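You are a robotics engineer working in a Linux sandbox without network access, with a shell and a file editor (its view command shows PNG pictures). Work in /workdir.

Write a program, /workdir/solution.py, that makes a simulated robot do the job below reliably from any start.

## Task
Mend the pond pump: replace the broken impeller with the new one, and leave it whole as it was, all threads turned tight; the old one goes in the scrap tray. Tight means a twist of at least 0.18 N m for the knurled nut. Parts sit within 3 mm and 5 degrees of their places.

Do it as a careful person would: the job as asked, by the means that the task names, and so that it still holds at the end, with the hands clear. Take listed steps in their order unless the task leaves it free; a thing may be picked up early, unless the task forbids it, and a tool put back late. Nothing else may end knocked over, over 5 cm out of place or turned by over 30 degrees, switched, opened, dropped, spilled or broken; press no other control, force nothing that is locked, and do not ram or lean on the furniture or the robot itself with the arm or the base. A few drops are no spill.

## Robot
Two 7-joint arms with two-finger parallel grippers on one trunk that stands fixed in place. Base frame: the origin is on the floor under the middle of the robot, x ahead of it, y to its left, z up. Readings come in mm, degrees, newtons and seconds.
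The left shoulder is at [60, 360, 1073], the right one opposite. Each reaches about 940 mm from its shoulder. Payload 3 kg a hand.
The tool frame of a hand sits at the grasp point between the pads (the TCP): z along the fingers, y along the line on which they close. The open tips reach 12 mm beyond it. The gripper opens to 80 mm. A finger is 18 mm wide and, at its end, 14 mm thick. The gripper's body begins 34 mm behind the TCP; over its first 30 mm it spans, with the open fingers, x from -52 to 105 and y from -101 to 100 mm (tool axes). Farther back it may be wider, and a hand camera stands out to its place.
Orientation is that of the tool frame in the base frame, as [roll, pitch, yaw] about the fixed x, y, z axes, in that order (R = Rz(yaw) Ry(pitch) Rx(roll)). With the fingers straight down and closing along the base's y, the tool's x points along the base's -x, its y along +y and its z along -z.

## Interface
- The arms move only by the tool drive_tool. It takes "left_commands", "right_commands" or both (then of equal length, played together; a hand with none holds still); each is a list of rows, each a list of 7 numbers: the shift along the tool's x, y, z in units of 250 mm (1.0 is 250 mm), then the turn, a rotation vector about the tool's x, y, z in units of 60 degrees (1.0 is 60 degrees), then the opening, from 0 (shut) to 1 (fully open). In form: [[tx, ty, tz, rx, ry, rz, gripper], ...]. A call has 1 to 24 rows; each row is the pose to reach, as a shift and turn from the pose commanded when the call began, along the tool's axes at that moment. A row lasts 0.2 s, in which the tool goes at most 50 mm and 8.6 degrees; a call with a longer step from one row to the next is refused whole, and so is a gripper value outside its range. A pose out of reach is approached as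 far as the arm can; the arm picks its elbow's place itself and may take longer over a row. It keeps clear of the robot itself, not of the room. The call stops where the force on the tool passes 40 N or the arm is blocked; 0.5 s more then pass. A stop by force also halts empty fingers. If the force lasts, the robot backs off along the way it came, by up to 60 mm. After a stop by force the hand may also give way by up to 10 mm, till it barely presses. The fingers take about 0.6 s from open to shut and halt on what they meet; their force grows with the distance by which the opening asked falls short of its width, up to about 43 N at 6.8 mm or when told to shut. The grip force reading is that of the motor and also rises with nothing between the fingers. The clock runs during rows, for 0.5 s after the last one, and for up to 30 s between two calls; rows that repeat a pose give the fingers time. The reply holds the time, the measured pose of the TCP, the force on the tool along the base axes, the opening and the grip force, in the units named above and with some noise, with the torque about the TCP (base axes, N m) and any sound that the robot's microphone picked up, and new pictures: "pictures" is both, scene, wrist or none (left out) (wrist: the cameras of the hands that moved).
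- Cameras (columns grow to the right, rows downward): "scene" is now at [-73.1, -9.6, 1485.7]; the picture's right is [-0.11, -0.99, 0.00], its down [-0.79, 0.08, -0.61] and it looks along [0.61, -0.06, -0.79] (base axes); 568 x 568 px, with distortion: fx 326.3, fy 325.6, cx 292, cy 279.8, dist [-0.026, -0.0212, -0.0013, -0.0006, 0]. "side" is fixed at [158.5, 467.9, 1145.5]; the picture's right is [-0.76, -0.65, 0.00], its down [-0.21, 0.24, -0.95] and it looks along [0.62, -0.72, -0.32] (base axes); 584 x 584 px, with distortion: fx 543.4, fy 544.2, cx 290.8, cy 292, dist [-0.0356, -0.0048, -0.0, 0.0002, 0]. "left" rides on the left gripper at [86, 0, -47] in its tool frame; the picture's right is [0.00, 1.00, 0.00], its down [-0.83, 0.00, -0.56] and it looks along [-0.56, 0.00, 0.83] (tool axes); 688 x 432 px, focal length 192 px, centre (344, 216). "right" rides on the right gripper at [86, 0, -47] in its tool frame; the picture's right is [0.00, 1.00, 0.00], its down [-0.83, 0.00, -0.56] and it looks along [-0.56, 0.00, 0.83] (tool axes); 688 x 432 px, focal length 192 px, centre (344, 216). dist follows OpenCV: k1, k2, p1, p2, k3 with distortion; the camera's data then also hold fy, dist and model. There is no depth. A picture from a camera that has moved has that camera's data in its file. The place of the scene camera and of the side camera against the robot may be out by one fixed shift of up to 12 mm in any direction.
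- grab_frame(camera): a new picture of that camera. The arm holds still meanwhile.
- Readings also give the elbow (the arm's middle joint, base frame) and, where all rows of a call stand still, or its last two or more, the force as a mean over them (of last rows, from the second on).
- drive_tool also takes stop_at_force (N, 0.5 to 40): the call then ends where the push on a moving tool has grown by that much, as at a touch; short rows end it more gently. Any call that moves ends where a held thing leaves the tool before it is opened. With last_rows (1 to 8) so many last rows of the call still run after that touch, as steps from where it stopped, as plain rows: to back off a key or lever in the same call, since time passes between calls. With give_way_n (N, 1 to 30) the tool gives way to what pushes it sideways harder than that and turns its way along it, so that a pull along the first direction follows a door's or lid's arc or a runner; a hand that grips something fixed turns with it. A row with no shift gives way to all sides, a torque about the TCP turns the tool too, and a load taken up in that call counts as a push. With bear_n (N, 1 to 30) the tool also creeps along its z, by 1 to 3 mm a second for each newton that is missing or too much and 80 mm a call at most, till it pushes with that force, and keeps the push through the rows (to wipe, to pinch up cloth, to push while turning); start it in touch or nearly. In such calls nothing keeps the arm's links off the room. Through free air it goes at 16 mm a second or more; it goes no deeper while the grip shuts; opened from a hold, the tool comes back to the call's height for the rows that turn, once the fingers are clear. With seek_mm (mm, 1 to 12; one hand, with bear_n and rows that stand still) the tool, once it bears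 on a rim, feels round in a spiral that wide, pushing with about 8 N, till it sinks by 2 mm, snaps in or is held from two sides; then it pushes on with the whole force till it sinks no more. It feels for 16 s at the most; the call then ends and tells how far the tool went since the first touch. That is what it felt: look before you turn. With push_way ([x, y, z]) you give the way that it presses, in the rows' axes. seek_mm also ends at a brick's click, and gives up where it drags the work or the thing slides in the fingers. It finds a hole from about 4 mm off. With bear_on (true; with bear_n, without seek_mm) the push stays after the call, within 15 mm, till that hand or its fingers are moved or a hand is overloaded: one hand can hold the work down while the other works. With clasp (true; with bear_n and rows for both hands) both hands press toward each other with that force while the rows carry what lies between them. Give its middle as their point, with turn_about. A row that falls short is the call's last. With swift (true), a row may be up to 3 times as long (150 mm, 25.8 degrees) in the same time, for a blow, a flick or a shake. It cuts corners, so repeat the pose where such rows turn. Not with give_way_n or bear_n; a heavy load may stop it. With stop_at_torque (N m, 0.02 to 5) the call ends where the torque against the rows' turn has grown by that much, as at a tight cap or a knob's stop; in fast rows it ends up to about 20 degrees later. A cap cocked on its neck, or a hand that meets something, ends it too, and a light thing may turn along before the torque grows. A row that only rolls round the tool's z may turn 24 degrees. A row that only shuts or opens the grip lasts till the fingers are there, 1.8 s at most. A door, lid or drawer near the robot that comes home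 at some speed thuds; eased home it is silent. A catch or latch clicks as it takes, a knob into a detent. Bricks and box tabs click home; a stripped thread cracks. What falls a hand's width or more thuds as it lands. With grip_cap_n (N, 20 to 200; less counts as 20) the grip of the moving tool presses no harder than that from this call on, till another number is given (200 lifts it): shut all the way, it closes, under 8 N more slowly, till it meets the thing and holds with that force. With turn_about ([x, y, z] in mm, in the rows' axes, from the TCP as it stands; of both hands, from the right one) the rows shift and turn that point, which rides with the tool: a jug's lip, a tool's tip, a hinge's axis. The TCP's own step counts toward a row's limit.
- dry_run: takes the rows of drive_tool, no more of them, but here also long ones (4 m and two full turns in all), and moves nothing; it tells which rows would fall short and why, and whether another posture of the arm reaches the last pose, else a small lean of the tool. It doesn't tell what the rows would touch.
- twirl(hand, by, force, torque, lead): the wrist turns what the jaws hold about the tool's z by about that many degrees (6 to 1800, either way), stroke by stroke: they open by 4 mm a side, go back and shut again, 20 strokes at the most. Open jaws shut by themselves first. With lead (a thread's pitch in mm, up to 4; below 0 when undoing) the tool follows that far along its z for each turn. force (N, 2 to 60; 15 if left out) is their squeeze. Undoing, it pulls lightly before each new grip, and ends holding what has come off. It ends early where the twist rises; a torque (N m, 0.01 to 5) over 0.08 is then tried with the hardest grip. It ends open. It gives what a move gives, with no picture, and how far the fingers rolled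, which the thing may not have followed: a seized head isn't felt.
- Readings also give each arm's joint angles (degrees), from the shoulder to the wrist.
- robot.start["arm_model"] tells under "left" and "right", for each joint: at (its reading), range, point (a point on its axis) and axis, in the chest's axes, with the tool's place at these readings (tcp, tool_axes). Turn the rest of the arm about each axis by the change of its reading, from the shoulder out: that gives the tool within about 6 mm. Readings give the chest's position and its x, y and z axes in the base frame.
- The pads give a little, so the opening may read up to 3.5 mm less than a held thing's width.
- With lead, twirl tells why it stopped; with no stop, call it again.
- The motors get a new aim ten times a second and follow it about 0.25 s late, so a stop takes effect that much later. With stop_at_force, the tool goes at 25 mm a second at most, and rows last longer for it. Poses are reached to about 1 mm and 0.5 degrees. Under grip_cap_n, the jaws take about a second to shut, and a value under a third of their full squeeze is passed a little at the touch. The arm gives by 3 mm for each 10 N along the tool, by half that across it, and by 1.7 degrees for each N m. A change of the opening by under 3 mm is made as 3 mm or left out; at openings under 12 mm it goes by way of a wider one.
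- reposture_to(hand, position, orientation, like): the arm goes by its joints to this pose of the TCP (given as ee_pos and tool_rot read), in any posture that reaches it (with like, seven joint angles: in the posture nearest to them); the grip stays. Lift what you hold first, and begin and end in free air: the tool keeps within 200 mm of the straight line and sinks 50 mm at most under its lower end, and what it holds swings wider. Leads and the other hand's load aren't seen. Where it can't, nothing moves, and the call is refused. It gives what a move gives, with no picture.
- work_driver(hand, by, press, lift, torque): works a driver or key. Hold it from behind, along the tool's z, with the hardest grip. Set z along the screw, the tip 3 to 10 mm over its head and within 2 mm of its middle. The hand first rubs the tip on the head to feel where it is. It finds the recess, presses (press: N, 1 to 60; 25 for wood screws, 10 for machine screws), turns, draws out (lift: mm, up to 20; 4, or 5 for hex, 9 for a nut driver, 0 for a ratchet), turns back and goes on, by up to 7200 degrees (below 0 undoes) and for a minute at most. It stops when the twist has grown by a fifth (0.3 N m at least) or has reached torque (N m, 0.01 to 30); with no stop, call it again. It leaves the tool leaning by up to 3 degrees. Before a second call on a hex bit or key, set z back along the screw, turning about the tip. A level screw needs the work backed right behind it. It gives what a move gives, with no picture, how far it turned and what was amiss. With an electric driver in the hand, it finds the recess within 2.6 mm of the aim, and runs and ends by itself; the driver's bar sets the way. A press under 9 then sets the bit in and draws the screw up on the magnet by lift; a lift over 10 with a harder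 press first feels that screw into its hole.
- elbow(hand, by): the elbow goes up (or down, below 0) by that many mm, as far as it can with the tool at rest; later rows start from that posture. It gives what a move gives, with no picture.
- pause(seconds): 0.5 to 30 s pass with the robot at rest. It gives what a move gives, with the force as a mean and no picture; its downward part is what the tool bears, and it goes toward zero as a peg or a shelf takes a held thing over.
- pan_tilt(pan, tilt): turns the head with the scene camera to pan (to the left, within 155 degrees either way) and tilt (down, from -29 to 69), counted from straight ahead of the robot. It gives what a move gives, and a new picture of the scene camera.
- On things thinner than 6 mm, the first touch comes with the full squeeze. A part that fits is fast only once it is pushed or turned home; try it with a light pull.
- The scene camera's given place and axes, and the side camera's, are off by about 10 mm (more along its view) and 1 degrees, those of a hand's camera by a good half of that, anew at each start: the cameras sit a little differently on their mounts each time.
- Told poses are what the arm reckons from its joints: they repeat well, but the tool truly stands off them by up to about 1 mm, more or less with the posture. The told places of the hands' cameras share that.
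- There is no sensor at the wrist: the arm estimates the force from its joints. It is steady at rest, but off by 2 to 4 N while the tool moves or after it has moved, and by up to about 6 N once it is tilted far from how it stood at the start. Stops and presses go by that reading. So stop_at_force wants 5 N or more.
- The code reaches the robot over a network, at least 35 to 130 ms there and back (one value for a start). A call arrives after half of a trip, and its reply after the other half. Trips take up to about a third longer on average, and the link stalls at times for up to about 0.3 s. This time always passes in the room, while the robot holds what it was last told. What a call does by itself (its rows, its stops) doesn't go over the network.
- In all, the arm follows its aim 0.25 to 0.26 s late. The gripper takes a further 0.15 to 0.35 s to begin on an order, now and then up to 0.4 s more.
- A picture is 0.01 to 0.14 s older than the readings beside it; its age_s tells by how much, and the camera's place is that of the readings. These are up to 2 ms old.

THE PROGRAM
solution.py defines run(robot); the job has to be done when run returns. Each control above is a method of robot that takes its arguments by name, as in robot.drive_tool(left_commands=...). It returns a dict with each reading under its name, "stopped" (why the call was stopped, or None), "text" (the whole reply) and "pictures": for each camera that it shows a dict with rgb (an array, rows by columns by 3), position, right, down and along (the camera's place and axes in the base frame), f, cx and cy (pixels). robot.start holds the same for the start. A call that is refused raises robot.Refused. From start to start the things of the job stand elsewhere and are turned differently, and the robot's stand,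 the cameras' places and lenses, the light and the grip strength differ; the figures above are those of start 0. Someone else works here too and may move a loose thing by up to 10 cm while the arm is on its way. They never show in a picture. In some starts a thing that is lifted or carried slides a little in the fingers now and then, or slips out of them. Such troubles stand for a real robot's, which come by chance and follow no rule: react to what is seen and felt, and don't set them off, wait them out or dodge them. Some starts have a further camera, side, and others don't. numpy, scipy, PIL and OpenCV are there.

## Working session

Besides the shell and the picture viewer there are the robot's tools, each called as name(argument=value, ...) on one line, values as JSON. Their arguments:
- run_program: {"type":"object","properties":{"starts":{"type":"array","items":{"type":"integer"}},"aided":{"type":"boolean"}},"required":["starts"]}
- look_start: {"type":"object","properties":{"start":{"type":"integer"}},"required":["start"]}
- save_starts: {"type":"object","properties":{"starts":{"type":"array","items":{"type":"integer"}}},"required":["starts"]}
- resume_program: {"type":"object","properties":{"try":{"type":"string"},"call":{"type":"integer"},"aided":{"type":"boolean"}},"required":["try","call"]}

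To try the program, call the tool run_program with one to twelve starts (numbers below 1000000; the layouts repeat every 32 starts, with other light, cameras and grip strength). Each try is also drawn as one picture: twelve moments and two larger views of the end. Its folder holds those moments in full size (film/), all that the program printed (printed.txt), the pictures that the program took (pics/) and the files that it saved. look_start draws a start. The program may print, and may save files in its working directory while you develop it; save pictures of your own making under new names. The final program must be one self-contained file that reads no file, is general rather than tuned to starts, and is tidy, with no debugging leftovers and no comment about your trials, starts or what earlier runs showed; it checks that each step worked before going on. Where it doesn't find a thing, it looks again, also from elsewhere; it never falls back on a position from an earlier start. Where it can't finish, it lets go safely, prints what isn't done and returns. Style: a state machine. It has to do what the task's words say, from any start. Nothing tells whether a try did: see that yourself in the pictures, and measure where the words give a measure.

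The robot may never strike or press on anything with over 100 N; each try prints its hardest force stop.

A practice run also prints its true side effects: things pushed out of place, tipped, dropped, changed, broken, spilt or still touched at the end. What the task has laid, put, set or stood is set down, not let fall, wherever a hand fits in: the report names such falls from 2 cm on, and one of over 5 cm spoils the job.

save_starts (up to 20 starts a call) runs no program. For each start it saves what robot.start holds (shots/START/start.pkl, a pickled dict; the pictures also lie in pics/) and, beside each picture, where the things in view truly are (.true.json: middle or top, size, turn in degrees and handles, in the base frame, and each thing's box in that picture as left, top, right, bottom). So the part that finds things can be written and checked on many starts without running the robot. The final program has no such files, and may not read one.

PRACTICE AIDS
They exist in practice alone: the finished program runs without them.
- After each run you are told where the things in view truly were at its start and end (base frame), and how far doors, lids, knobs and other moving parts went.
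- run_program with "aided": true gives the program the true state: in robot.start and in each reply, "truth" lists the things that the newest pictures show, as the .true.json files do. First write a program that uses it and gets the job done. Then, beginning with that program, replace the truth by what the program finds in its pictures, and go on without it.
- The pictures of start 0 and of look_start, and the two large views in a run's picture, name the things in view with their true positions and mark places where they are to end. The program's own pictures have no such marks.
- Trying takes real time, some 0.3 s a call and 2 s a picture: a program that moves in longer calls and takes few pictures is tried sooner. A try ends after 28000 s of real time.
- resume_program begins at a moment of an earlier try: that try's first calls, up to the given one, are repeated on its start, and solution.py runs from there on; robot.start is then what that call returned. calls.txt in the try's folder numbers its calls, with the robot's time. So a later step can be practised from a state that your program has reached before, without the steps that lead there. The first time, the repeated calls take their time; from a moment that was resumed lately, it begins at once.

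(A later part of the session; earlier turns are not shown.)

```bash
cd /workdir && cat src/b_vision.py
```

```text
# ---------------------------------------------------------------- seeing

SCATTER = np.random.default_rng(0).normal(size=(120, 5))


def blur(image, sigma):
    return cv2.GaussianBlur(image, (0, 0), sigma)


def sample(image, pixels):
    """An image's values at pixels of any array shape; zero outside it."""
    flat = pixels.reshape(-1, 2).astype(np.float32)
    block = np.resize(flat, (len(flat) // 1024 + 1, 1024, 2))
    values = cv2.remap(image, block, None, cv2.INTER_LINEAR)
    return values.reshape(block.size // 2, -1)[:len(flat)].reshape(pixels.shape[:-1] + image.shape[2:])


class View:
    """A hand camera's picture, with the camera's place, its edges and its colours."""

    FINGER_TIPS = np.array([0.0, 31.0, 92.0])   # in the camera's told axes

    def __init__(self, picture, mount=None):
        self.focal = picture['f']
        self.centre = np.array([picture['cx'], picture['cy']]) - 0.5
        self.told_place = np.array(picture['position'], float)
        axes = np.stack([picture['right'], picture['down'], picture['along']], 1)
        self.told_axes = Rotation.from_matrix(axes)
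        self.remount(np.zeros(6) if mount is None else mount)

        rgb = blur(np.asarray(picture['rgb'], np.float32), 0.8)
        low, high = np.percentile(rgb.min(2), (75, 92))
        self.rgb = rgb / rgb[(rgb.min(2) >= low) & (rgb.min(2) <= high)].mean(0)
        self.down, self.right = np.gradient(np.sqrt(self.rgb + 0.15), axis=(0, 1))
        xx, yy, xy = [(a * b).mean(2) for a, b in
                      ((self.right, self.right), (self.down, self.down), (self.right, self.down))]
        self.grain = 2.5 * np.sqrt(np.percentile(xx + yy, 35))
        self.busy = np.sqrt(blur(xx + yy, 1.5))
        strength = self.busy ** 2 + self.grain ** 2
        # edges by their doubled angle, whichever side is the darker, and by their signed slope
        self.edges = np.dstack([(xx - yy) / strength, 2 * xy / strength,
                                self.right.mean(2) / np.sqrt(strength), self.down.mean(2) / np.sqrt(strength)])
        self.soft_edges = blur(self.edges, 1.3)

    def remount(self, mount):
        """Allow for the camera's shift and turn on its mount."""
        self.place = self.told_place + self.told_axes.apply(mount[:3])
        self.axes = (self.told_axes * Rotation.from_rotvec(mount[3:], degrees=True)).as_matrix()
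        self.last_row = self.pixel(self.told_place + self.told_axes.apply(self.FINGER_TIPS))[1]

    def pixel(self, points):
        local = (points - self.place) @ self.axes
        return local[..., :2] / np.maximum(local[..., 2:], 1.0) * self.focal + self.centre

    def ground(self, pixels, z):
        """Where the rays through pixels meet the level z."""
        ray = joined((pixels - self.centre) / self.focal, 1.0) @ self.axes.T
        return self.place[:2] + ray[..., :2] * (z - self.place[2]) / np.minimum(ray[..., 2:], -1e-3)

    def tinted(self, tint):
        """Mask of the pixels that have a named look."""
        red, green, blue = colours = np.moveaxis(blur(self.rgb, 1.0) + 0.04, 2, 0)
        darkest, brightest = colours.min(0), colours.max(0)
        return {'green': (green > 1.25 * red) & (green > 1.15 * blue),
                'blue': (blue > 1.7 * red) & (blue > 1.45 * green),
                'red': (red > 1.9 * green) & (red > 1.9 * blue),
                'brown': (red > 1.25 * blue) & (red < 2.1 * green) & (red > green) & (blue < 0.55),
                'bare': (self.busy < 0.03) & (darkest > 0.4) & (brightest < 1.4 * darkest),
                'dark': (np.maximum(red, green) < 0.4),
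                'glinting': (ndimage.maximum_filter(self.busy, 9) > 0.025) & (blur(blue, 3) > 0.14)}[tint]


@dataclass(frozen=True)
class Ring:
    """A circular edge of a figure."""
    radius: float
    height: float
    samples: int
    darker: int = 0    # 1 if it is darker inside than outside
    skip: float = 0.0  # the angle to either side of its near point where it is unclear


class Figure:
    """How a round thing looks, and the means to find it in pictures.

    Its stance is x, y, z of the middle of its underside, the bearing that
    its axis tilts toward, and that tilt.
    """

    def __init__(self, tint, anchor, drums, rings, rests=(0,)):
        self.tint, self.anchor = tint, anchor   # its colour at this height on its axis
        self.drums = drums                      # radius, bottom, top, samples on each flank
        self.rests = rests                      # tilts at which it can lie on a level top
        points = []                             # radius, bearing, height, darker inside, flank
        for ring in rings:
            angles = np.linspace(ring.skip, 360 - ring.skip, 2 * ring.samples + 1)[1::2]
            points += [(ring.radius, angle, ring.height, ring.darker, 0) for angle in angles]
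        for radius, bottom, top, samples in drums:
            for height in np.linspace(bottom, top, samples + 2)[1:-1]:
                points += [(radius, 0, height, 0, flank) for flank in (-1, 1)]
        self.radius, self.angle, self.height, self.darker, self.flank = np.array(points, float).T

    def middle(self, stance):
        return stance[:3] + self.anchor * axis_of(stance)

    def rest_height(self, tilt):
        cos, sin = cos_sin(tilt)
        return np.max([radius * abs(sin) - z * cos for radius, *ends, _ in self.drums for z in ends], 0)

    def outline(self, view, stance):
        """Pixels on its edges, their outward normals, and which of them are in sight."""
        foot, axis = stance[..., None, :3], axis_of(stance)[..., None, :]
        eye_up = ((view.place - foot) * axis).sum(-1)
        front = view.place - foot - eye_up[..., None] * axis
        eye_out = norm(front) + 1e-6
        front = front / eye_out[..., None]
        side = np.cross(axis, front)
        angle = np.radians(self.angle) + self.flank * np.arccos(np.minimum(self.radius / eye_out, 1))
        cos, sin = np.cos(angle), np.sin(angle)
        outward = cos[..., None] * front + sin[..., None] * side
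        points = foot + self.radius[:, None] * outward + self.height[:, None] * axis
        pixels = view.pixel(points)
        along = view.pixel(points + np.where(self.flank[:, None], axis, np.cross(axis, outward))) - pixels
        normals = along[..., ::-1] * (1, -1) / (norm(along)[..., None] + 1e-9)
        normals *= np.sign(((view.pixel(points + outward) - pixels) * normals).sum(-1, keepdims=True))

        seen = (pixels > 2).all(-1) & (pixels < (2 * view.centre[0] - 2, view.last_row)).all(-1)
        seen &= (self.flank == 0) | (eye_out > self.radius)
        x, y = self.radius * cos, self.radius * sin
        nearest = (self.radius ** 2 - x * eye_out) / ((eye_out - x) ** 2 + y ** 2 + 1e-9)
        for radius, bottom, top, _ in self.drums:
            ends = [np.clip((z - self.height) / (eye_up - self.height + 1e-6), 0, 1)
                    for z in (bottom + 0.01, top - 0.01)]
            share = np.clip(nearest, np.minimum(*ends), np.maximum(*ends))
            passes = np.hypot(x + share * (eye_out - x), y - share * y)
            seen &= (ends[0] == ends[1]) | (passes > radius - 1e-4)
        return pixels, normals, seen

    def score(self, view, stance, soft=False):
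        """How well the picture's edges follow its outline: about 1 at best, 0 by chance."""
        pixels, normals, seen = self.outline(view, stance)
        edges = sample(view.soft_edges if soft else view.edges, pixels)
        x, y = np.moveaxis(normals, -1, 0)
        either = edges[..., 0] * (x * x - y * y) + edges[..., 1] * 2 * x * y
        signed = edges[..., 2] * x + edges[..., 3] * y
        votes = np.where(self.darker, self.darker * signed, either).clip(-1, 1)
        return (votes * seen).sum(-1) / np.maximum(seen.sum(-1), 0.45 * len(self.radius))

    def match(self, view, stance, span):
        """The picture's edge points near its outline, with their normals scaled by trust."""
        pixels, normals, seen = self.outline(view, stance)
        steps = np.arange(-span, span + 0.1, 0.25)
        trail = pixels[:, None] + normals[:, None] * steps[:, None]
        slope = (sample(view.right, trail) * normals[:, None, :1]
                 + sample(view.down, trail) * normals[:, None, 1:])
        slope = np.where(self.darker[:, None], self.darker[:, None] * slope.mean(2), norm(slope) / 3 ** 0.5)
        slope = ndimage.gaussian_filter1d(slope, 2, axis=1, mode='nearest')
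        peaks = slope[:, 1:-1] * (slope[:, 1:-1] > np.maximum(slope[:, :-2], slope[:, 2:]))
        best = (peaks * np.exp(-(steps[1:-1] / span) ** 2)).argmax(1)
        rows = np.arange(len(pixels))
        trust = seen * np.clip(peaks[rows, best] / (2 * view.grain), 0, 1)
        return trail[rows, best + 1], normals * trust[:, None]

    def misfits(self, views, stance, matches):
        return np.concatenate([((self.outline(view, stance)[0] - found) * normals).sum(-1)
                               for view, (found, normals) in zip(views, matches)])

    def refine(self, views, stance, leeway):
        """Fit a stance to the edges in views; `leeway` tells how far each of its numbers may be off."""
        leeway, change = np.array(leeway, float), np.zeros(5)
        for spread, soft in ((0.6, True), (0.35, True), (0.2, False), (0.12, False)):
            trials = change + spread * SCATTER * (leeway > 0)
            scores = sum(self.score(view, stance + trials * leeway, soft) for view in views)
            change = trials[np.argsort(scores)[-3:]].mean(0)
        for span in (2.0, 1.75):
            matches = [self.match(view, stance + change * leeway, span) for view in views]
            change = solve(lambda c: self.misfits(views, stance + c * leeway, matches), change)
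        return stance + change * leeway

    def find(self, view, near, within, floors, tilts=(0,), allowed=None, leeway=(3, 3, 0, 15, 0)):
        """Stances on any of some levels that fit the picture, each with its score, the best first."""
        pixels = 2.0 * np.argwhere(view.tinted(self.tint)[:int(view.last_row):2, ::2])[:, ::-1]
        stances = []
        for floor, tilt in product(floors, tilts):
            for turn in range(0, 360, 20 if tilt % 180 else 360):
                stance = np.array([0, 0, floor + self.rest_height(tilt), turn, tilt])
                anchor = self.anchor * axis_of(stance)
                xy = view.ground(pixels, stance[2] + anchor[2])
                xy = xy[norm(xy - near) < within]
                xy = xy[allowed(xy)] if allowed else xy
                stances.append(stance + np.pad(xy - anchor[:2], ((0, 0), (0, 3))))
        stances, found = np.concatenate(stances), []
        batches = np.array_split(stances, len(stances) // 1000 + 1)
        scores = np.concatenate([self.score(view, batch, soft=True) for batch in batches])
        while len(found) < 6 and scores.max(initial=0) > 0.15:
            stance = stances[scores.argmax()]
            alike = norm(stances[:, :3] - stance[:3]) + 15 * norm(axis_of(stances) - axis_of(stance)) < 9
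            scores[alike | (scores < 0.6 * scores.max())] = 0
            stance = self.refine([view], stance, leeway)
            found.append((float(self.score(view, stance)), stance))
        return sorted(found, key=lambda entry: -entry[0])

    def hunt(self, views, near, within, allowed):
        """Like find, but at any height and lying in any way, judged by the two views that show it best."""
        found = []
        for view in views:
            for _, stance in self.find(view, near, within, (TABLE, DECK), self.rests, allowed):
                ray = self.middle(stance) - view.place
                rises = np.arange(TABLE, DECK + 45, 1.5) + self.rest_height(stance[4]) - stance[2]
                trials = stance + rises[:, None] * joined(ray / ray[2], 0, 0)
                stance = trials[sum(self.score(other, trials, soft=True) for other in views).argmax()]
                stance = self.refine(views, stance, (2, 2, 2, 8, 8 if stance[4] % 180 else 0))
                found.append((np.mean(sorted(self.score(other, stance) for other in views)[-2:]), stance))
        return sorted((entry for entry in found if allowed(entry[1][:2])), key=lambda entry: -entry[0])


def solve(misfits, guess):
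    """Robust least squares for numbers scaled so that their likely size is 1."""
    unit = np.eye(len(guess))
    for _ in range(2):
        base = misfits(guess)
        slopes = np.stack([misfits(guess + 0.01 * step) - base for step in unit], 1) / 0.01
        change = 0 * guess
        for _ in range(8):
            rest = base + slopes @ change
            scale = max(0.7, 1.5 * abs(rest).sum() / (np.count_nonzero(rest) + 1))
            weighted = slopes.T / (1 + (rest / scale) ** 2)
            change = -np.linalg.solve(weighted @ slopes + 0.5 * unit, weighted @ base + 0.5 * guess)
        guess = guess + change
    return guess


def find_turn(views, middle, features):
    """The bearing of three features (figure, height) on the stud circle, and their mean score."""
    turns = np.arange(0, 360, 0.2)
    scores = np.mean([figure.score(view, joined(middle + STUD_CIRCLE * heading(turns + 120 * k), z, 0, 0))
                      for view in views for k, (figure, z) in enumerate(features)], 0)
    scores = ndimage.gaussian_filter1d(scores, 2.5, mode='wrap')
    return turns[scores.argmax()], scores.max()


def find_mount(figure, sightings, stance, doubt):
    """A camera's shift and turn on its mount, from views of one upright thing and its stance in each.

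    The thing truly has the given stance, give or take `doubt` sideways.
    """
    views, stances = zip(*sightings)
    start = np.r_[np.zeros(6), stance]
    leeway, change = np.array([5, 5, 5, 0.6, 0.6, 0.6, doubt, doubt, 0, 0, 0]), np.zeros(11)

    def misfits(change):
        numbers = start + change * leeway
        for view in views:
            view.remount(numbers[:6])
        return figure.misfits(views, numbers[6:], matches)

    for _ in range(3):
        matches = [figure.match(view, seen, 2.5) for view, seen in zip(views, stances)]
        change = solve(misfits, change)
        misfits(change)
        stances = [(start + change * leeway)[6:]] * len(views)
    if np.mean([figure.score(view, stances[0]) for view in views]) < 0.5:
        raise Setback('the views of the pump do not agree')
    return (change * leeway)[:6], stances[0]


class TableMap:
    """Where the table top is, and where it is bare."""

    CELL = 4.0
    GRID = np.stack(np.meshgrid(np.arange(250, 1100, CELL), np.arange(-900, 1000, CELL)), -1)

    def __init__(self, view, pump):
        patches, _ = ndimage.label(self.from_above(view, 'bare', TABLE))
        nearby = patches[(norm(self.GRID - pump) < 220) & (patches > 0)]
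        if len(nearby) < 1500:
            raise Setback('the table is not to be seen')
        bare = (patches == np.bincount(nearby).argmax()).astype(np.uint8)
        top = cv2.fillConvexPoly(np.zeros_like(bare), cv2.convexHull(cv2.findNonZero(bare)), 1)
        self.room = self.CELL * ndimage.distance_transform_edt(bare)
        self.inland = self.CELL * ndimage.distance_transform_edt(top)

    def from_above(self, view, tint, z):
        mask = view.tinted(tint)[:int(view.last_row)].astype(np.float32)
        return sample(mask, view.pixel(joined(self.GRID, z))) > 0.5

    def at(self, layer, xy):
        return sample(layer, (xy - self.GRID[0, 0]) / self.CELL)

    def find_tray(self, view):
        """The middle of the red tray, or None."""
        red = ndimage.binary_closing(self.from_above(view, 'red', TABLE + 18) & (self.inland > 10), iterations=2)
        outlines, _ = cv2.findContours(red.astype(np.uint8), cv2.RETR_EXTERNAL, cv2.CHAIN_APPROX_NONE)
        for outline in sorted(outlines, key=cv2.contourArea, reverse=True):
            middle, sides, _ = cv2.minAreaRect(outline)
            inside = cv2.fillConvexPoly(np.zeros(red.shape, np.uint8), cv2.convexHull(outline), 1)
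            if 90 < min(sides) * self.CELL and max(sides) * self.CELL < 210 and red[inside > 0].mean() > 0.5:
                return self.GRID[0, 0] + self.CELL * np.array(middle)
        return None


# ---------------------------------------------------------------- the parts

CAGE_LOOK = Figure('green', 55, [(68.7, 0, 50.5, 4), (15.8, 50.5, 74, 3)],
                   [Ring(68.7, 50.5, 70, skip=60), Ring(15.6, 74, 16)], rests=(0, 15, 35))
COVER_LOOK = Figure('dark', 32, [(63.7, 0, 5.7, 0), (15, 5.7, 32, 3)],
                    [Ring(63.7, 5.7, 60), Ring(15, 32, 16), Ring(10.6, 32, 30, darker=1)], rests=(0, 15, 35))
HOUSING_LOOK = Figure('dark', 70, [(64.1, 0, 69.7, 0)],
                      [Ring(64.1, 69.7, 60), Ring(32.5, 70.4, 50), Ring(28.5, 70.4, 20)])
NUT_LOOK = Figure('glinting', 12, [(7, 0, 7, 2), (12.5, 7, 16.6, 4)],
                  [Ring(12.5, 16.6, 28), Ring(12.5, 7, 16), Ring(7, 0, 12),
                   Ring(3, 17, 16, darker=1), Ring(3, 0, 12, darker=1)], rests=(0, 49, 90, 180))
NEW_LOOK, OLD_LOOK = (Figure(tint, 55, [(10, 0, 35, 8), (23, 35, 37, 0), (7, 37, 67, 8)],
                             [Ring(10, 0, 16), Ring(23, 37, 36), Ring(7, 67, 16)], rests=(0, 70, 125))
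                      for tint in ('blue', 'brown'))
STUD_LOOK = Figure('glinting', 8, [(3, 0, 10.4, 6)], [Ring(2.5, 11, 12), Ring(3.5, 0, 12)])
HOLE_LOOK = Figure('dark', 0, [], [Ring(3.7, 0, 16, darker=1)])


@dataclass(frozen=True)
class Shape:
    """Measures for handling a round part; heights count from its underside."""
    radius: float
    height: float
    grip: float      # height of the TCP in a grip from above
    hold: float      # height of the point to take it by when it lies over
    width: float     # finger gap in a grip
    opening: float   # finger gap for coming and going
    seat: float      # where its underside lies in the whole pump
    lead_in: float   # how far over its seat it first can touch


CAGE = Shape(70, 75, 69, 67, 31, 56, TABLE + 62, 42)
COVER = Shape(64, 32, 24, 24, 29, 44, DECK, 21)
NUT = Shape(13, 17, 18, 12, 25, 33, DECK + 6, 11)
IMPELLER = Shape(23, 68, 64, 62, 13, 34, TABLE + 22, 48)


@dataclass(eq=False)
class Part:
    """What is known of one part."""
    name: str
    shape: Shape
    figure: Figure
    where: str = 'pump'        # pump, table, hand, tray or lost
    stance: np.ndarray = None
    spot: np.ndarray = None    # the place on the table that is kept free for it
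    bad_grips: list = field(default_factory=list)

    def __post_init__(self):
        self.stance = np.array([0, 0, self.shape.seat, 0, 0], float)

    def moved_to(self, stance):
        """Take on a measured stance; a nearly plumb axis counts as plumb."""
        axis = axis_of(stance)
        tilt = np.degrees(np.arccos(axis[2]))
        plumb = 180.0 * round(tilt / 180)
        self.stance = joined(stance[:3], bearing(axis), tilt if abs(tilt - plumb) > 6 else plumb)

    @property
    def xy(self):
        return self.figure.middle(self.stance)[:2]

    @property
    def floor(self):
        return self.stance[2] - self.figure.rest_height(self.stance[4])

    def bulk(self, stance):
        """Upright cylinders (x, y, radius, top) that enclose it at a stance."""
        cos, sin = np.abs(cos_sin(stance[4]))
        for radius, bottom, top, _ in self.figure.drums:
            x, y, z = stance[:3] + (bottom + top) / 2 * axis_of(stance)
            half = (top - bottom) / 2
            yield x, y, np.hypot(radius, half * sin) + 1, z + half * cos + radius * sin + 1
```

```bash
cd /workdir && sed -n 1,430p src/c_job.py
```

```text
# ---------------------------------------------------------------- planning

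@dataclass
class Move:
    """One way to take a part from where it is to another place."""
    cost: float
    arm: Arm = None
    grip: np.ndarray = None     # the hand's pose for taking it
    leave: np.ndarray = None    # the hand's pose for leaving it
    stance: np.ndarray = None   # the part's stance then


def hand_points(poses, opening):
    """Points round the underside of the gripper's body, camera and fingers at each pose."""
    half = opening / 2
    body = product((-52, -10, 32), np.linspace(-101, 101, 7), [-34])
    camera = product((70, 105), (-30, 0, 30), [-34])
    knuckles = product([0], (-half - 35, half + 35), [-15])
    tips = product((-9, 9), (-half - 15, -half, half, half + 15), [FINGER_TIP])
    outline = np.array([*body, *camera, *knuckles, *tips])
    return poses[:, None, :3] + outline @ tool_axes(poses).inv().as_matrix()


def crowding(points, things):
    """By how much each set of points comes nearer than 15 mm to upright cylinders, in all."""
    beside = norm(points[..., None, :2] - things[:, :2]) - things[:, 2]
    above = 2 * (points[..., None, 2] - things[:, 3])
    return np.maximum(15 - np.maximum(beside, above).min(-2), 0).sum(-1)


class Scene:
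    """What stands where, and the choice of places and grips among it."""

    def __init__(self):
        self.cage = Part('strainer cage', CAGE, CAGE_LOOK)
        self.cover = Part('pump cover', COVER, COVER_LOOK)
        self.nuts = [Part('knurled nut', NUT, NUT_LOOK) for _ in range(3)]
        self.old = Part('broken impeller', IMPELLER, OLD_LOOK)
        self.new = Part('new impeller', IMPELLER, NEW_LOOK, 'lost')
        self.parts = [self.cage, self.cover, *self.nuts, self.old, self.new]
        self.table = self.tray = None
        self.pump = self.home = self.bench = None   # where the pump is, belongs and is worked on
        self.stud_turn, self.home_turn = 0.0, None
        self.fitter = None                          # the arm that works on the pump
        self.bumps = []                             # things felt but not seen

    def seat_of(self, part):
        """A part's stance in the whole pump."""
        xy = self.pump
        if part.shape is NUT:
            xy = xy + STUD_CIRCLE * heading(self.stud_turn + 120 * self.nuts.index(part))
        return joined(xy, part.shape.seat, self.stud_turn, 0)

    def move_pump(self, xy):
        self.pump = xy
        for part in self.parts:
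            if part.where == 'pump':
                part.stance = raised(self.seat_of(part), part.stance[2] - part.shape.seat)

    def pump_look(self):
        """The figure that the pump shows from above, and the height of its underside."""
        for part in (self.cage, self.cover):
            if part.where == 'pump':
                return part.figure, part.stance[2]
        return HOUSING_LOOK, TABLE

    def pump_track(self):
        return np.vstack([self.pump, np.linspace(self.home, self.bench, 4)])

    def in_the_way(self, part):
        return norm(self.pump_track() - part.xy).min() < 95 + part.shape.radius

    def things(self, but=None, planned=False):
        """What stands on the table (or is planned to), as upright cylinders x, y, radius, top."""
        things = [(*self.seat_of(nut)[:2], 4, STUD_TOP) for nut in self.nuts] + self.bumps
        for xy in self.pump_track() if planned else [self.pump]:
            things += [(*xy, 70, DECK + 25 * planned), (*xy, 100, DECK - 15)]
        if self.tray is not None:
            things.append((*self.tray, 80, TABLE + 30))
        for part in self.parts:
            if part is not but and part.where in ('pump', 'table', 'tray'):
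                things += part.bulk(part.stance)
            if part is not but and planned and part.spot is not None:
                in_passing = part.shape is IMPELLER   # it needs its place, but only for a moment
                things += part.bulk(joined(part.spot, TABLE - part.shape.height * in_passing, 0, 0))
        return np.array(things)

    def grips(self, part, stance, leans):
        """The poses that take a part at a stance, with the fingers closing across its axis."""
        turn, tilt = stance[3:]
        spacing = 180 if tilt % 180 else 30 if part is self.cover else 15
        attitudes = np.array(list(product(turn % spacing + np.arange(-360, 360, spacing), leans)))
        point = stance[:3] + (part.shape.hold if tilt else part.shape.grip) * axis_of(stance)
        poses = joined(point, *attitudes.T)
        lowest = stance[2] - part.figure.rest_height(tilt) + tip_depth(poses[:, 4]) + 1.5
        return drawn_back(poses, np.maximum(lowest - point[2], 0)[:, None] / axis_of(poses)[:, 2:])

    def effort(self, arm, part, poses, things):
        """How awkward each pose of the open hand is; infinite if the arm cannot take it."""
        low, high = arm.yaw_range(poses[:, :2])
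        points = hand_points(poses, part.shape.opening + 6)
        possible = ((arm.slack(poses) >= 0) & (low <= poses[:, 3]) & (poses[:, 3] <= high)
                    & (points[..., 2].min(1) > TABLE + 1))
        effort = np.full(len(poses), np.inf)
        effort[possible] = abs(poses[possible, 4]) + 3 * crowding(points[possible], things)
        return effort

    def plan(self, arm, part, goal, may_lean=True):
        """The handiest move of a part to a stance, or to as upright a stance there as can be had."""
        turn, tilt = part.stance[3:]
        leans = np.arange(-48, 61, 4) if tilt else np.arange(0, 43 if may_lean else 1, 6)
        grips, things = self.grips(part, part.stance, leans), self.things(part)
        costs = self.effort(arm, part, grips, things) + 0.03 * abs(grips[:, 3] - arm.aim[3])
        for bad in part.bad_grips:
            costs += np.maximum(30 - 0.5 * norm(grips - bad), 0)
        spins = np.arange(-180, 181, 30)
        if part is self.cover and part.where != 'pump' and goal[2] == DECK:
            spins = wrap(goal[3] - turn, 120) + np.arange(-240, 241, 120)
        best = Move(np.inf)
        for cost, grip in sorted(zip(costs, grips), key=lambda option: option[0]):
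            if cost >= best.cost:
                break
            side = np.sign(grip[4] - 10 if tilt == 180 else cos_sin(grip[3] - turn)[0])
            spin, left = np.array(list(product(spins, np.arange(0, max(tilt - 25, 1), 4)))).T
            stances = joined(goal[:2], goal[2] + part.figure.rest_height(left),
                             grip[3] + spin + 90 * (1 - side) if tilt else turn + spin, left)
            leaves = joined(np.zeros(3), grip[3] + spin, grip[4] - side * (tilt - left))
            foot = tool_axes(grip).inv().apply(part.stance[:3] - grip[:3])
            leaves[:, :3] = stances[:, :3] - tool_axes(leaves).apply(foot)
            totals = cost + self.effort(arm, part, leaves, things) + 0.15 * abs(spin) + 4 * left
            totals[(leaves[:, 4] < -48) | (leaves[:, 4] > 60)] = np.inf
            k = totals.argmin()
            if totals[k] < best.cost:
                best = Move(totals[k], arm, grip, leaves[k], stances[k])
        return best

    def free_spot(self, part, also=None, toward=None):
        """Choose and keep a clear place for a part, in easy reach of the fitter. Returns its stance there.

        With `also`, that arm has to reach it too, on the part's way from or to `toward`.
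        """
        def effort_at(other, xy):
            poses = self.grips(other, joined(xy, TABLE, 0, 0), [0])
            return self.effort(self.fitter, other, poses, self.things(other, planned=True)).min()

        shape, table = part.shape, self.table
        spots = table.GRID[::2, ::2][table.room[::2, ::2] > shape.radius]
        poses = joined(spots, TABLE + shape.grip, 0, 0)
        things = self.things(part, planned=True)
        room = (norm(spots[:, None] - things[:, :2]) - things[:, 2]).min(1) - shape.radius
        inland = table.at(table.inland, spots)
        cost = norm(spots - (self.bench if part.spot is None else part.spot))
        cost += 3 * np.maximum(40 - room, 0) + 3 * np.maximum(40 - table.at(table.room, spots), 0)
        cost += 1.5 * np.maximum(130 - inland, 0)
        if also:
            cost += 4 * np.maximum(20 - also.slack(poses), 0)
        if toward is not None:
            cost += 0.3 * norm(spots - toward)
        usable = (room > 12) & (inland > 35) & (self.fitter.slack(poses) > 10)
        others = [(p, p.xy if p.spot is None else p.spot) for p in self.parts
                  if p is not part and (p.where == 'table' or p.spot is not None)]
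        part.spot = None
        limits = [(p, xy, max(effort_at(p, xy), 15)) for p, xy in others]
        for part.spot in spots[usable][np.argsort(cost[usable])]:
            if all(effort_at(p, xy) <= limit + 1
                   for p, xy, limit in [(part, part.spot, 15)] + limits if norm(xy - part.spot) < 220):
                return joined(part.spot, TABLE, 0, 0)
        part.spot = None
        raise Setback(f'there is no free place for the {part.name}')

    def plan_places(self, arms):
        """Choose where the pump is worked on and where its parts wait."""
        fitter, z = self.fitter, TABLE + IMPELLER.grip
        outward = heading(fitter.outward(self.pump))
        farthest_nut = joined(self.pump + STUD_CIRCLE * outward, NUT.seat + NUT.grip, 0, 0)
        short = 20 - fitter.slack(farthest_nut)
        self.bench = self.pump - (short if short > 8 else 0) * outward
        for part in self.parts:
            part.spot = None
        self.free_spot(self.cover)
        for part, far_end in ((self.old, self.tray), (self.new, self.new.xy)):
            there = joined(far_end, z, 0, 0)
            if fitter.slack(there) < 0:
                self.free_spot(part, max(arms, key=lambda arm: arm.slack(there)), far_end)
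        for part in (*self.nuts, self.cage):
            self.free_spot(part)

    def safe_levels(self, poses, opening, load, load_foot):
        """For each pose of the hand, the least height at which it and its load clear everything."""
        points, things = hand_points(poses, opening), self.things()
        margins = np.full(points.shape[1], 16.0)
        if load:
            middle = poses[:, :3] + tool_axes(poses).apply(load_foot)
            points = np.concatenate([points, middle[:, None]], 1)
            margins = np.r_[margins, 10 + load.shape.radius]
        near = norm(points[..., None, :2] - things[:, :2]) - things[:, 2] < margins[:, None]
        tops = np.where(near, things[:, 3], TABLE).max(-1)
        if self.table:
            unknown = (self.table.at(self.table.room, points[..., :2]) < margins - 8)
            tops = np.maximum(tops, TABLE + 32 * unknown)
        return poses[:, 2] + (tops + 10 - points[..., 2]).max(-1)


# ---------------------------------------------------------------- looking and handling

class Worker(Scene):
    """The skills that the job is made of."""

    SURE = 0.5      # the least score of a figure that is really there
    LIKELY = 0.3    # a score that is worth a closer look

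    def __init__(self, robot):
        super().__init__()
        self.robot = robot
        self.arms = [Arm(robot, 'left'), Arm(robot, 'right')]
        self.arm = None                # the arm now at work; the other rests
        self.held = None
        self.held_foot = np.zeros(3)   # the middle of the held part's underside, in tool axes

    # ---- getting about

    def use(self, arm):
        if arm is not self.arm:
            self.rest()
            self.arm = arm
            arm.unwind(self.ready_pose())
        elif arm.contorted:
            self.travel(self.ready_pose())
            arm.unwind(self.ready_pose())
        if arm.mount is None and arm is not self.fitter:
            self.calibrate(doubt=1)

    def ready_pose(self):
        yaw = -20 * self.arm.sign
        return joined(self.arm.shoulder[:2] + 570 * heading(yaw), TABLE + 250, yaw, 0)

    def rest_pose(self, arm):
        return np.array([370, arm.sign * np.clip(arm.sign * self.pump[1] + 600, 260, 420), TABLE + 320, 0, 0])

    def rest(self):
        if self.arm:
            self.travel(self.ready_pose())
            self.arm.unwind(self.rest_pose(self.arm))
            self.arm = None

    def travel(self, goal, **options):
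        """Rise, cross over and sink to a pose in free air; a load is kept as low as it can be."""
        arm = self.arm
        stations = [arm.aim, goal]
        if norm(np.delete(goal - arm.aim, 2)) > 9:
            track = np.linspace(arm.aim, goal, len(line(arm.aim, raised(goal, arm.aim[2] - goal[2]), 25)) + 1)
            levels = self.safe_levels(track, max(arm.opening, arm.gap), self.held, self.held_foot)
            if self.held:
                levels = ndimage.maximum_filter1d(levels, 3) + (25 if goal[4] != arm.aim[4] else 0)
                track[:, 2] = np.minimum(np.maximum.accumulate(levels), np.maximum.accumulate(levels[::-1])[::-1])
                stations[1:1] = track
            else:
                stations[1:1] = self.empty_way(goal, max(levels.max() + 8, TABLE + 105))
        path = [row for a, b in zip(stations, stations[1:]) for row in line(a, b)]
        stopped = arm.play(path + [goal] * (2 if options else 1), **options)
        self.check_hold()
        if stopped or norm(arm.pose - goal) > 8:
            arm.take_stock()
            raise Setback(f'the {arm.side} hand did not get through')

    def empty_way(self, goal, level):
        """Stations for the empty hand, which spins fastest upright and on the spot."""
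        arm = self.arm
        first, last = (raised(pose, max(level - pose[2], 0)) for pose in (arm.aim, goal))
        if abs(goal[3] - first[3]) < 50:
            return [first, last]
        lows, highs = zip(arm.yaw_range(first[:2]), arm.yaw_range(goal[:2]))
        place = joined(arm.nearest_to(first[:2], first[2] + abs(first[4])), first[2] + abs(first[4]))
        yaw = np.clip(goal[3], max(lows) - 8, min(highs) + 8)
        return [first, joined(place, first[3], 0), joined(place, yaw, 0), last]

    # ---- looking

    def look(self, pose):
        arm = self.arm
        self.travel(pose, picture=True)
        arm.reckon()
        return View(arm.reply['pictures'][arm.side], arm.mount)

    def look_round(self, xy, z, turns=(0,)):
        """Views from over a place, or from as near as the arm gets, with the hand turned in some ways."""
        arm = self.arm
        arm.opening = 80.0
        xy = arm.nearest_to(xy, z)
        yaws = np.sort(arm.outward(xy) + arm.sign * np.array(turns))
        return [self.look(joined(xy, z, yaw, 0)) for yaw in (yaws if arm.aim[3] < yaws.mean() else yaws[::-1])]

    def calibrate(self, doubt):
        """Learn how the hand camera sits on its mount, by looking at the pump from all round."""
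        arm, (figure, z) = self.arm, self.pump_look()
        station = arm.nearest_to(self.pump, DECK + 180)
        height = DECK + 112 + 0.35 * norm(station - self.pump)
        aside = 60 * heading(arm.outward(station) + 90)
        sightings = []
        for xy, rise, turns in ((station + aside, 50, [0]), (station - aside, 50, [0]), (station, 0, (-165, -45, 75))):
            for view in self.look_round(xy, height + rise, turns):
                found = figure.find(view, self.pump, 50, (z - 8, z, z + 8), leeway=(4, 4, 4, 0, 0))
                if found and found[0][0] > self.SURE:
                    sightings.append((view, found[0][1]))
        if len(sightings) < 3:
            raise Setback('the pump is not to be seen')
        arm.mount, stance = find_mount(figure, sightings, joined(self.pump, z, 0, 0), doubt)
        self.move_pump(stance[:2])

    def look_at_pump(self, turns=(0,)):
        """Measure the pump's middle and the bearing of its studs afresh."""
        self.use(self.fitter)
        figure, z = self.pump_look()
        close = DECK + (110 if figure is CAGE_LOOK else 75)
        for rise in (0, 0, 100, 0, 200, 0, 0):
            views = self.look_round(self.pump, close + rise, (0,) if rise else turns)
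            found = figure.find(views[-1], self.pump, 40 + 1.5 * rise, [z])
            if not found or found[0][0] < self.SURE:
                continue
            middle = figure.refine(views, found[0][1], (1, 1, 0, 0, 0))[:2]
            settled = not rise and norm(middle - self.pump) < 15
            if settled and figure is not CAGE_LOOK:
                features = [(NUT_LOOK, nut.stance[2]) if nut.where == 'pump' else (STUD_LOOK, NUT.seat)
                            for nut in self.nuts]
                self.stud_turn += wrap(find_turn(views, middle, features)[0] - self.stud_turn, 120)
            self.move_pump(middle)
            if settled:
                return
        raise Setback('the pump is not to be seen')

    def measure_pump(self):
        self.look_at_pump(turns=(-165, -45, 75))

    def look_at_tray(self):
        for height in (190, 300):
            tray = self.table.find_tray(self.look_round(self.tray, TABLE + height)[0])
            if tray is not None:
                self.tray = tray
                return
        raise Setback('the tray is not to be seen')

    def sight(self, part, view):
        """Confirm a part near its known stance, and take its exact place from the view."""
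        if part.where == 'pump' and part.shape is IMPELLER:
            found = HOUSING_LOOK.find(view, self.pump, 20, [TABLE])
        else:
            found = part.figure.find(view, part.xy, 20, [part.floor], [part.stance[4]])
        if not found or found[0][0] < self.SURE - 0.05:
            expected = part.xy
            if part.where == 'pump':
                self.look_at_pump()
            if norm(part.xy - expected) < 5:
                part.where = 'lost'
            raise Setback(f'the {part.name} is not where it was')
        stance = found[0][1]
        if part is self.cover and part.where != 'pump' and not stance[4]:
            stance[3] = find_turn([view], stance[:2], [(HOLE_LOOK, stance[2] + 6)] * 3)[0]
        elif not stance[4] % 180:
            stance[3] = part.stance[3]
        part.stance = joined(stance[:2], part.stance[2], *stance[3:])
        if part.where == 'pump' and part.shape is not NUT:
            self.move_pump(part.xy)

    def locate(self, part):
        """Search for a lost part, ever wider round its last place, and see how it lies."""
        twins = [p.xy for p in self.parts if p.figure is part.figure and p.where != 'lost']

        def allowed(xy):
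            return np.all([self.table.at(self.table.inland, xy) > 0] + [norm(xy - twin) > 15 for twin in twins], 0)

        ring = [part.xy + distance * heading(angle) for distance in (220, 440) for angle in (90, 270, 180, 0)]
        places = [(part.xy, True), (part.xy, False)] + [(xy, False) for xy in ring if allowed(xy)]
        examined = []
        while places and len(examined) < 12:
            xy, closely = places.pop(0)
            there = joined(xy, DECK, 0, 0)
            self.use(max(self.arms, key=lambda arm: min(arm.slack(there), 0) + 110 * (arm is self.arm)))
            things = self.things()
            top = things[norm(things[:, :2] - xy) < things[:, 2] + 30, 3].max(initial=TABLE)
            z = min(top + part.shape.height, TABLE + 125) + 75 - 0.4 * min(self.arm.slack(there), 0)
            views = self.look_round(xy, z if closely else TABLE + 240, (-50, 50))
            found = part.figure.hunt(views, xy, 160 if closely else 400, allowed)
            for score, stance in found[:3]:
                place = part.figure.middle(stance)[:2]
                if closely and score > self.SURE and norm(place - xy) < 35:
                    return self.note_stance(part, stance)
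                if score > self.LIKELY and all(norm(place - other) > 25 for other in examined):
                    places.insert(sum(1 for _, near in places if near), (place, True))
                    examined.append(place)
                    if score > self.SURE:
                        break
        raise Setback(f'the {part.name} is not to be found')

    def note_stance(self, part, stance):
        """Take a found part as seated, in the tray or loose, by its stance."""
        part.moved_to(stance)
        part.where, part.bad_grips = 'table', []
        seat = self.seat_of(part)
        if not part.stance[4] and norm(part.xy - seat[:2]) < 4 and abs(stance[2] - seat[2] - 2) < 7:
            part.where, part.spot = 'pump', None
            part.stance = raised(seat, np.clip(stance[2] - seat[2], 0, THREAD))
        elif part is self.old and norm(part.xy - self.tray) < 55 and part.floor < TABLE + 10:
            part.where, part.spot = 'tray', None
        elif abs(part.floor - TABLE) < 2.5:
            part.stance[2] += TABLE - part.floor

    # ---- handling

    def check_hold(self):
        part, arm = self.held, self.arm
        if part and (arm.gap < part.shape.width - 5 or 'left the' in (arm.reply['stopped'] or '')):
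            self.held, part.where, part.stance = None, 'lost', joined(arm.pose[:2], TABLE, 0, 0)
            raise Setback(f'the {part.name} slipped out of the fingers')

    def reach_round(self, part, choose_grip):
        """Bring the open fingers round a part, by sight."""
        arm, grip = self.arm, choose_grip()
        for _ in range(5):
            arm.opening = 64.0
            self.sight(part, self.look(drawn_back(grip, 45)))
            grip = choose_grip()
            if norm(drawn_back(grip, 45) - arm.aim) < 9:
                break
        else:
            raise Setback(f'the {part.name} does not keep still')
        arm.opening = part.shape.opening + (0 if part.where == 'pump' else 8)
        arm.go(drawn_back(grip, 30), step=8, wait=1)
        if arm.go(grip, step=5, stop_at_force=10) and arm.go(grip, step=5, stop_at_force=10):
```

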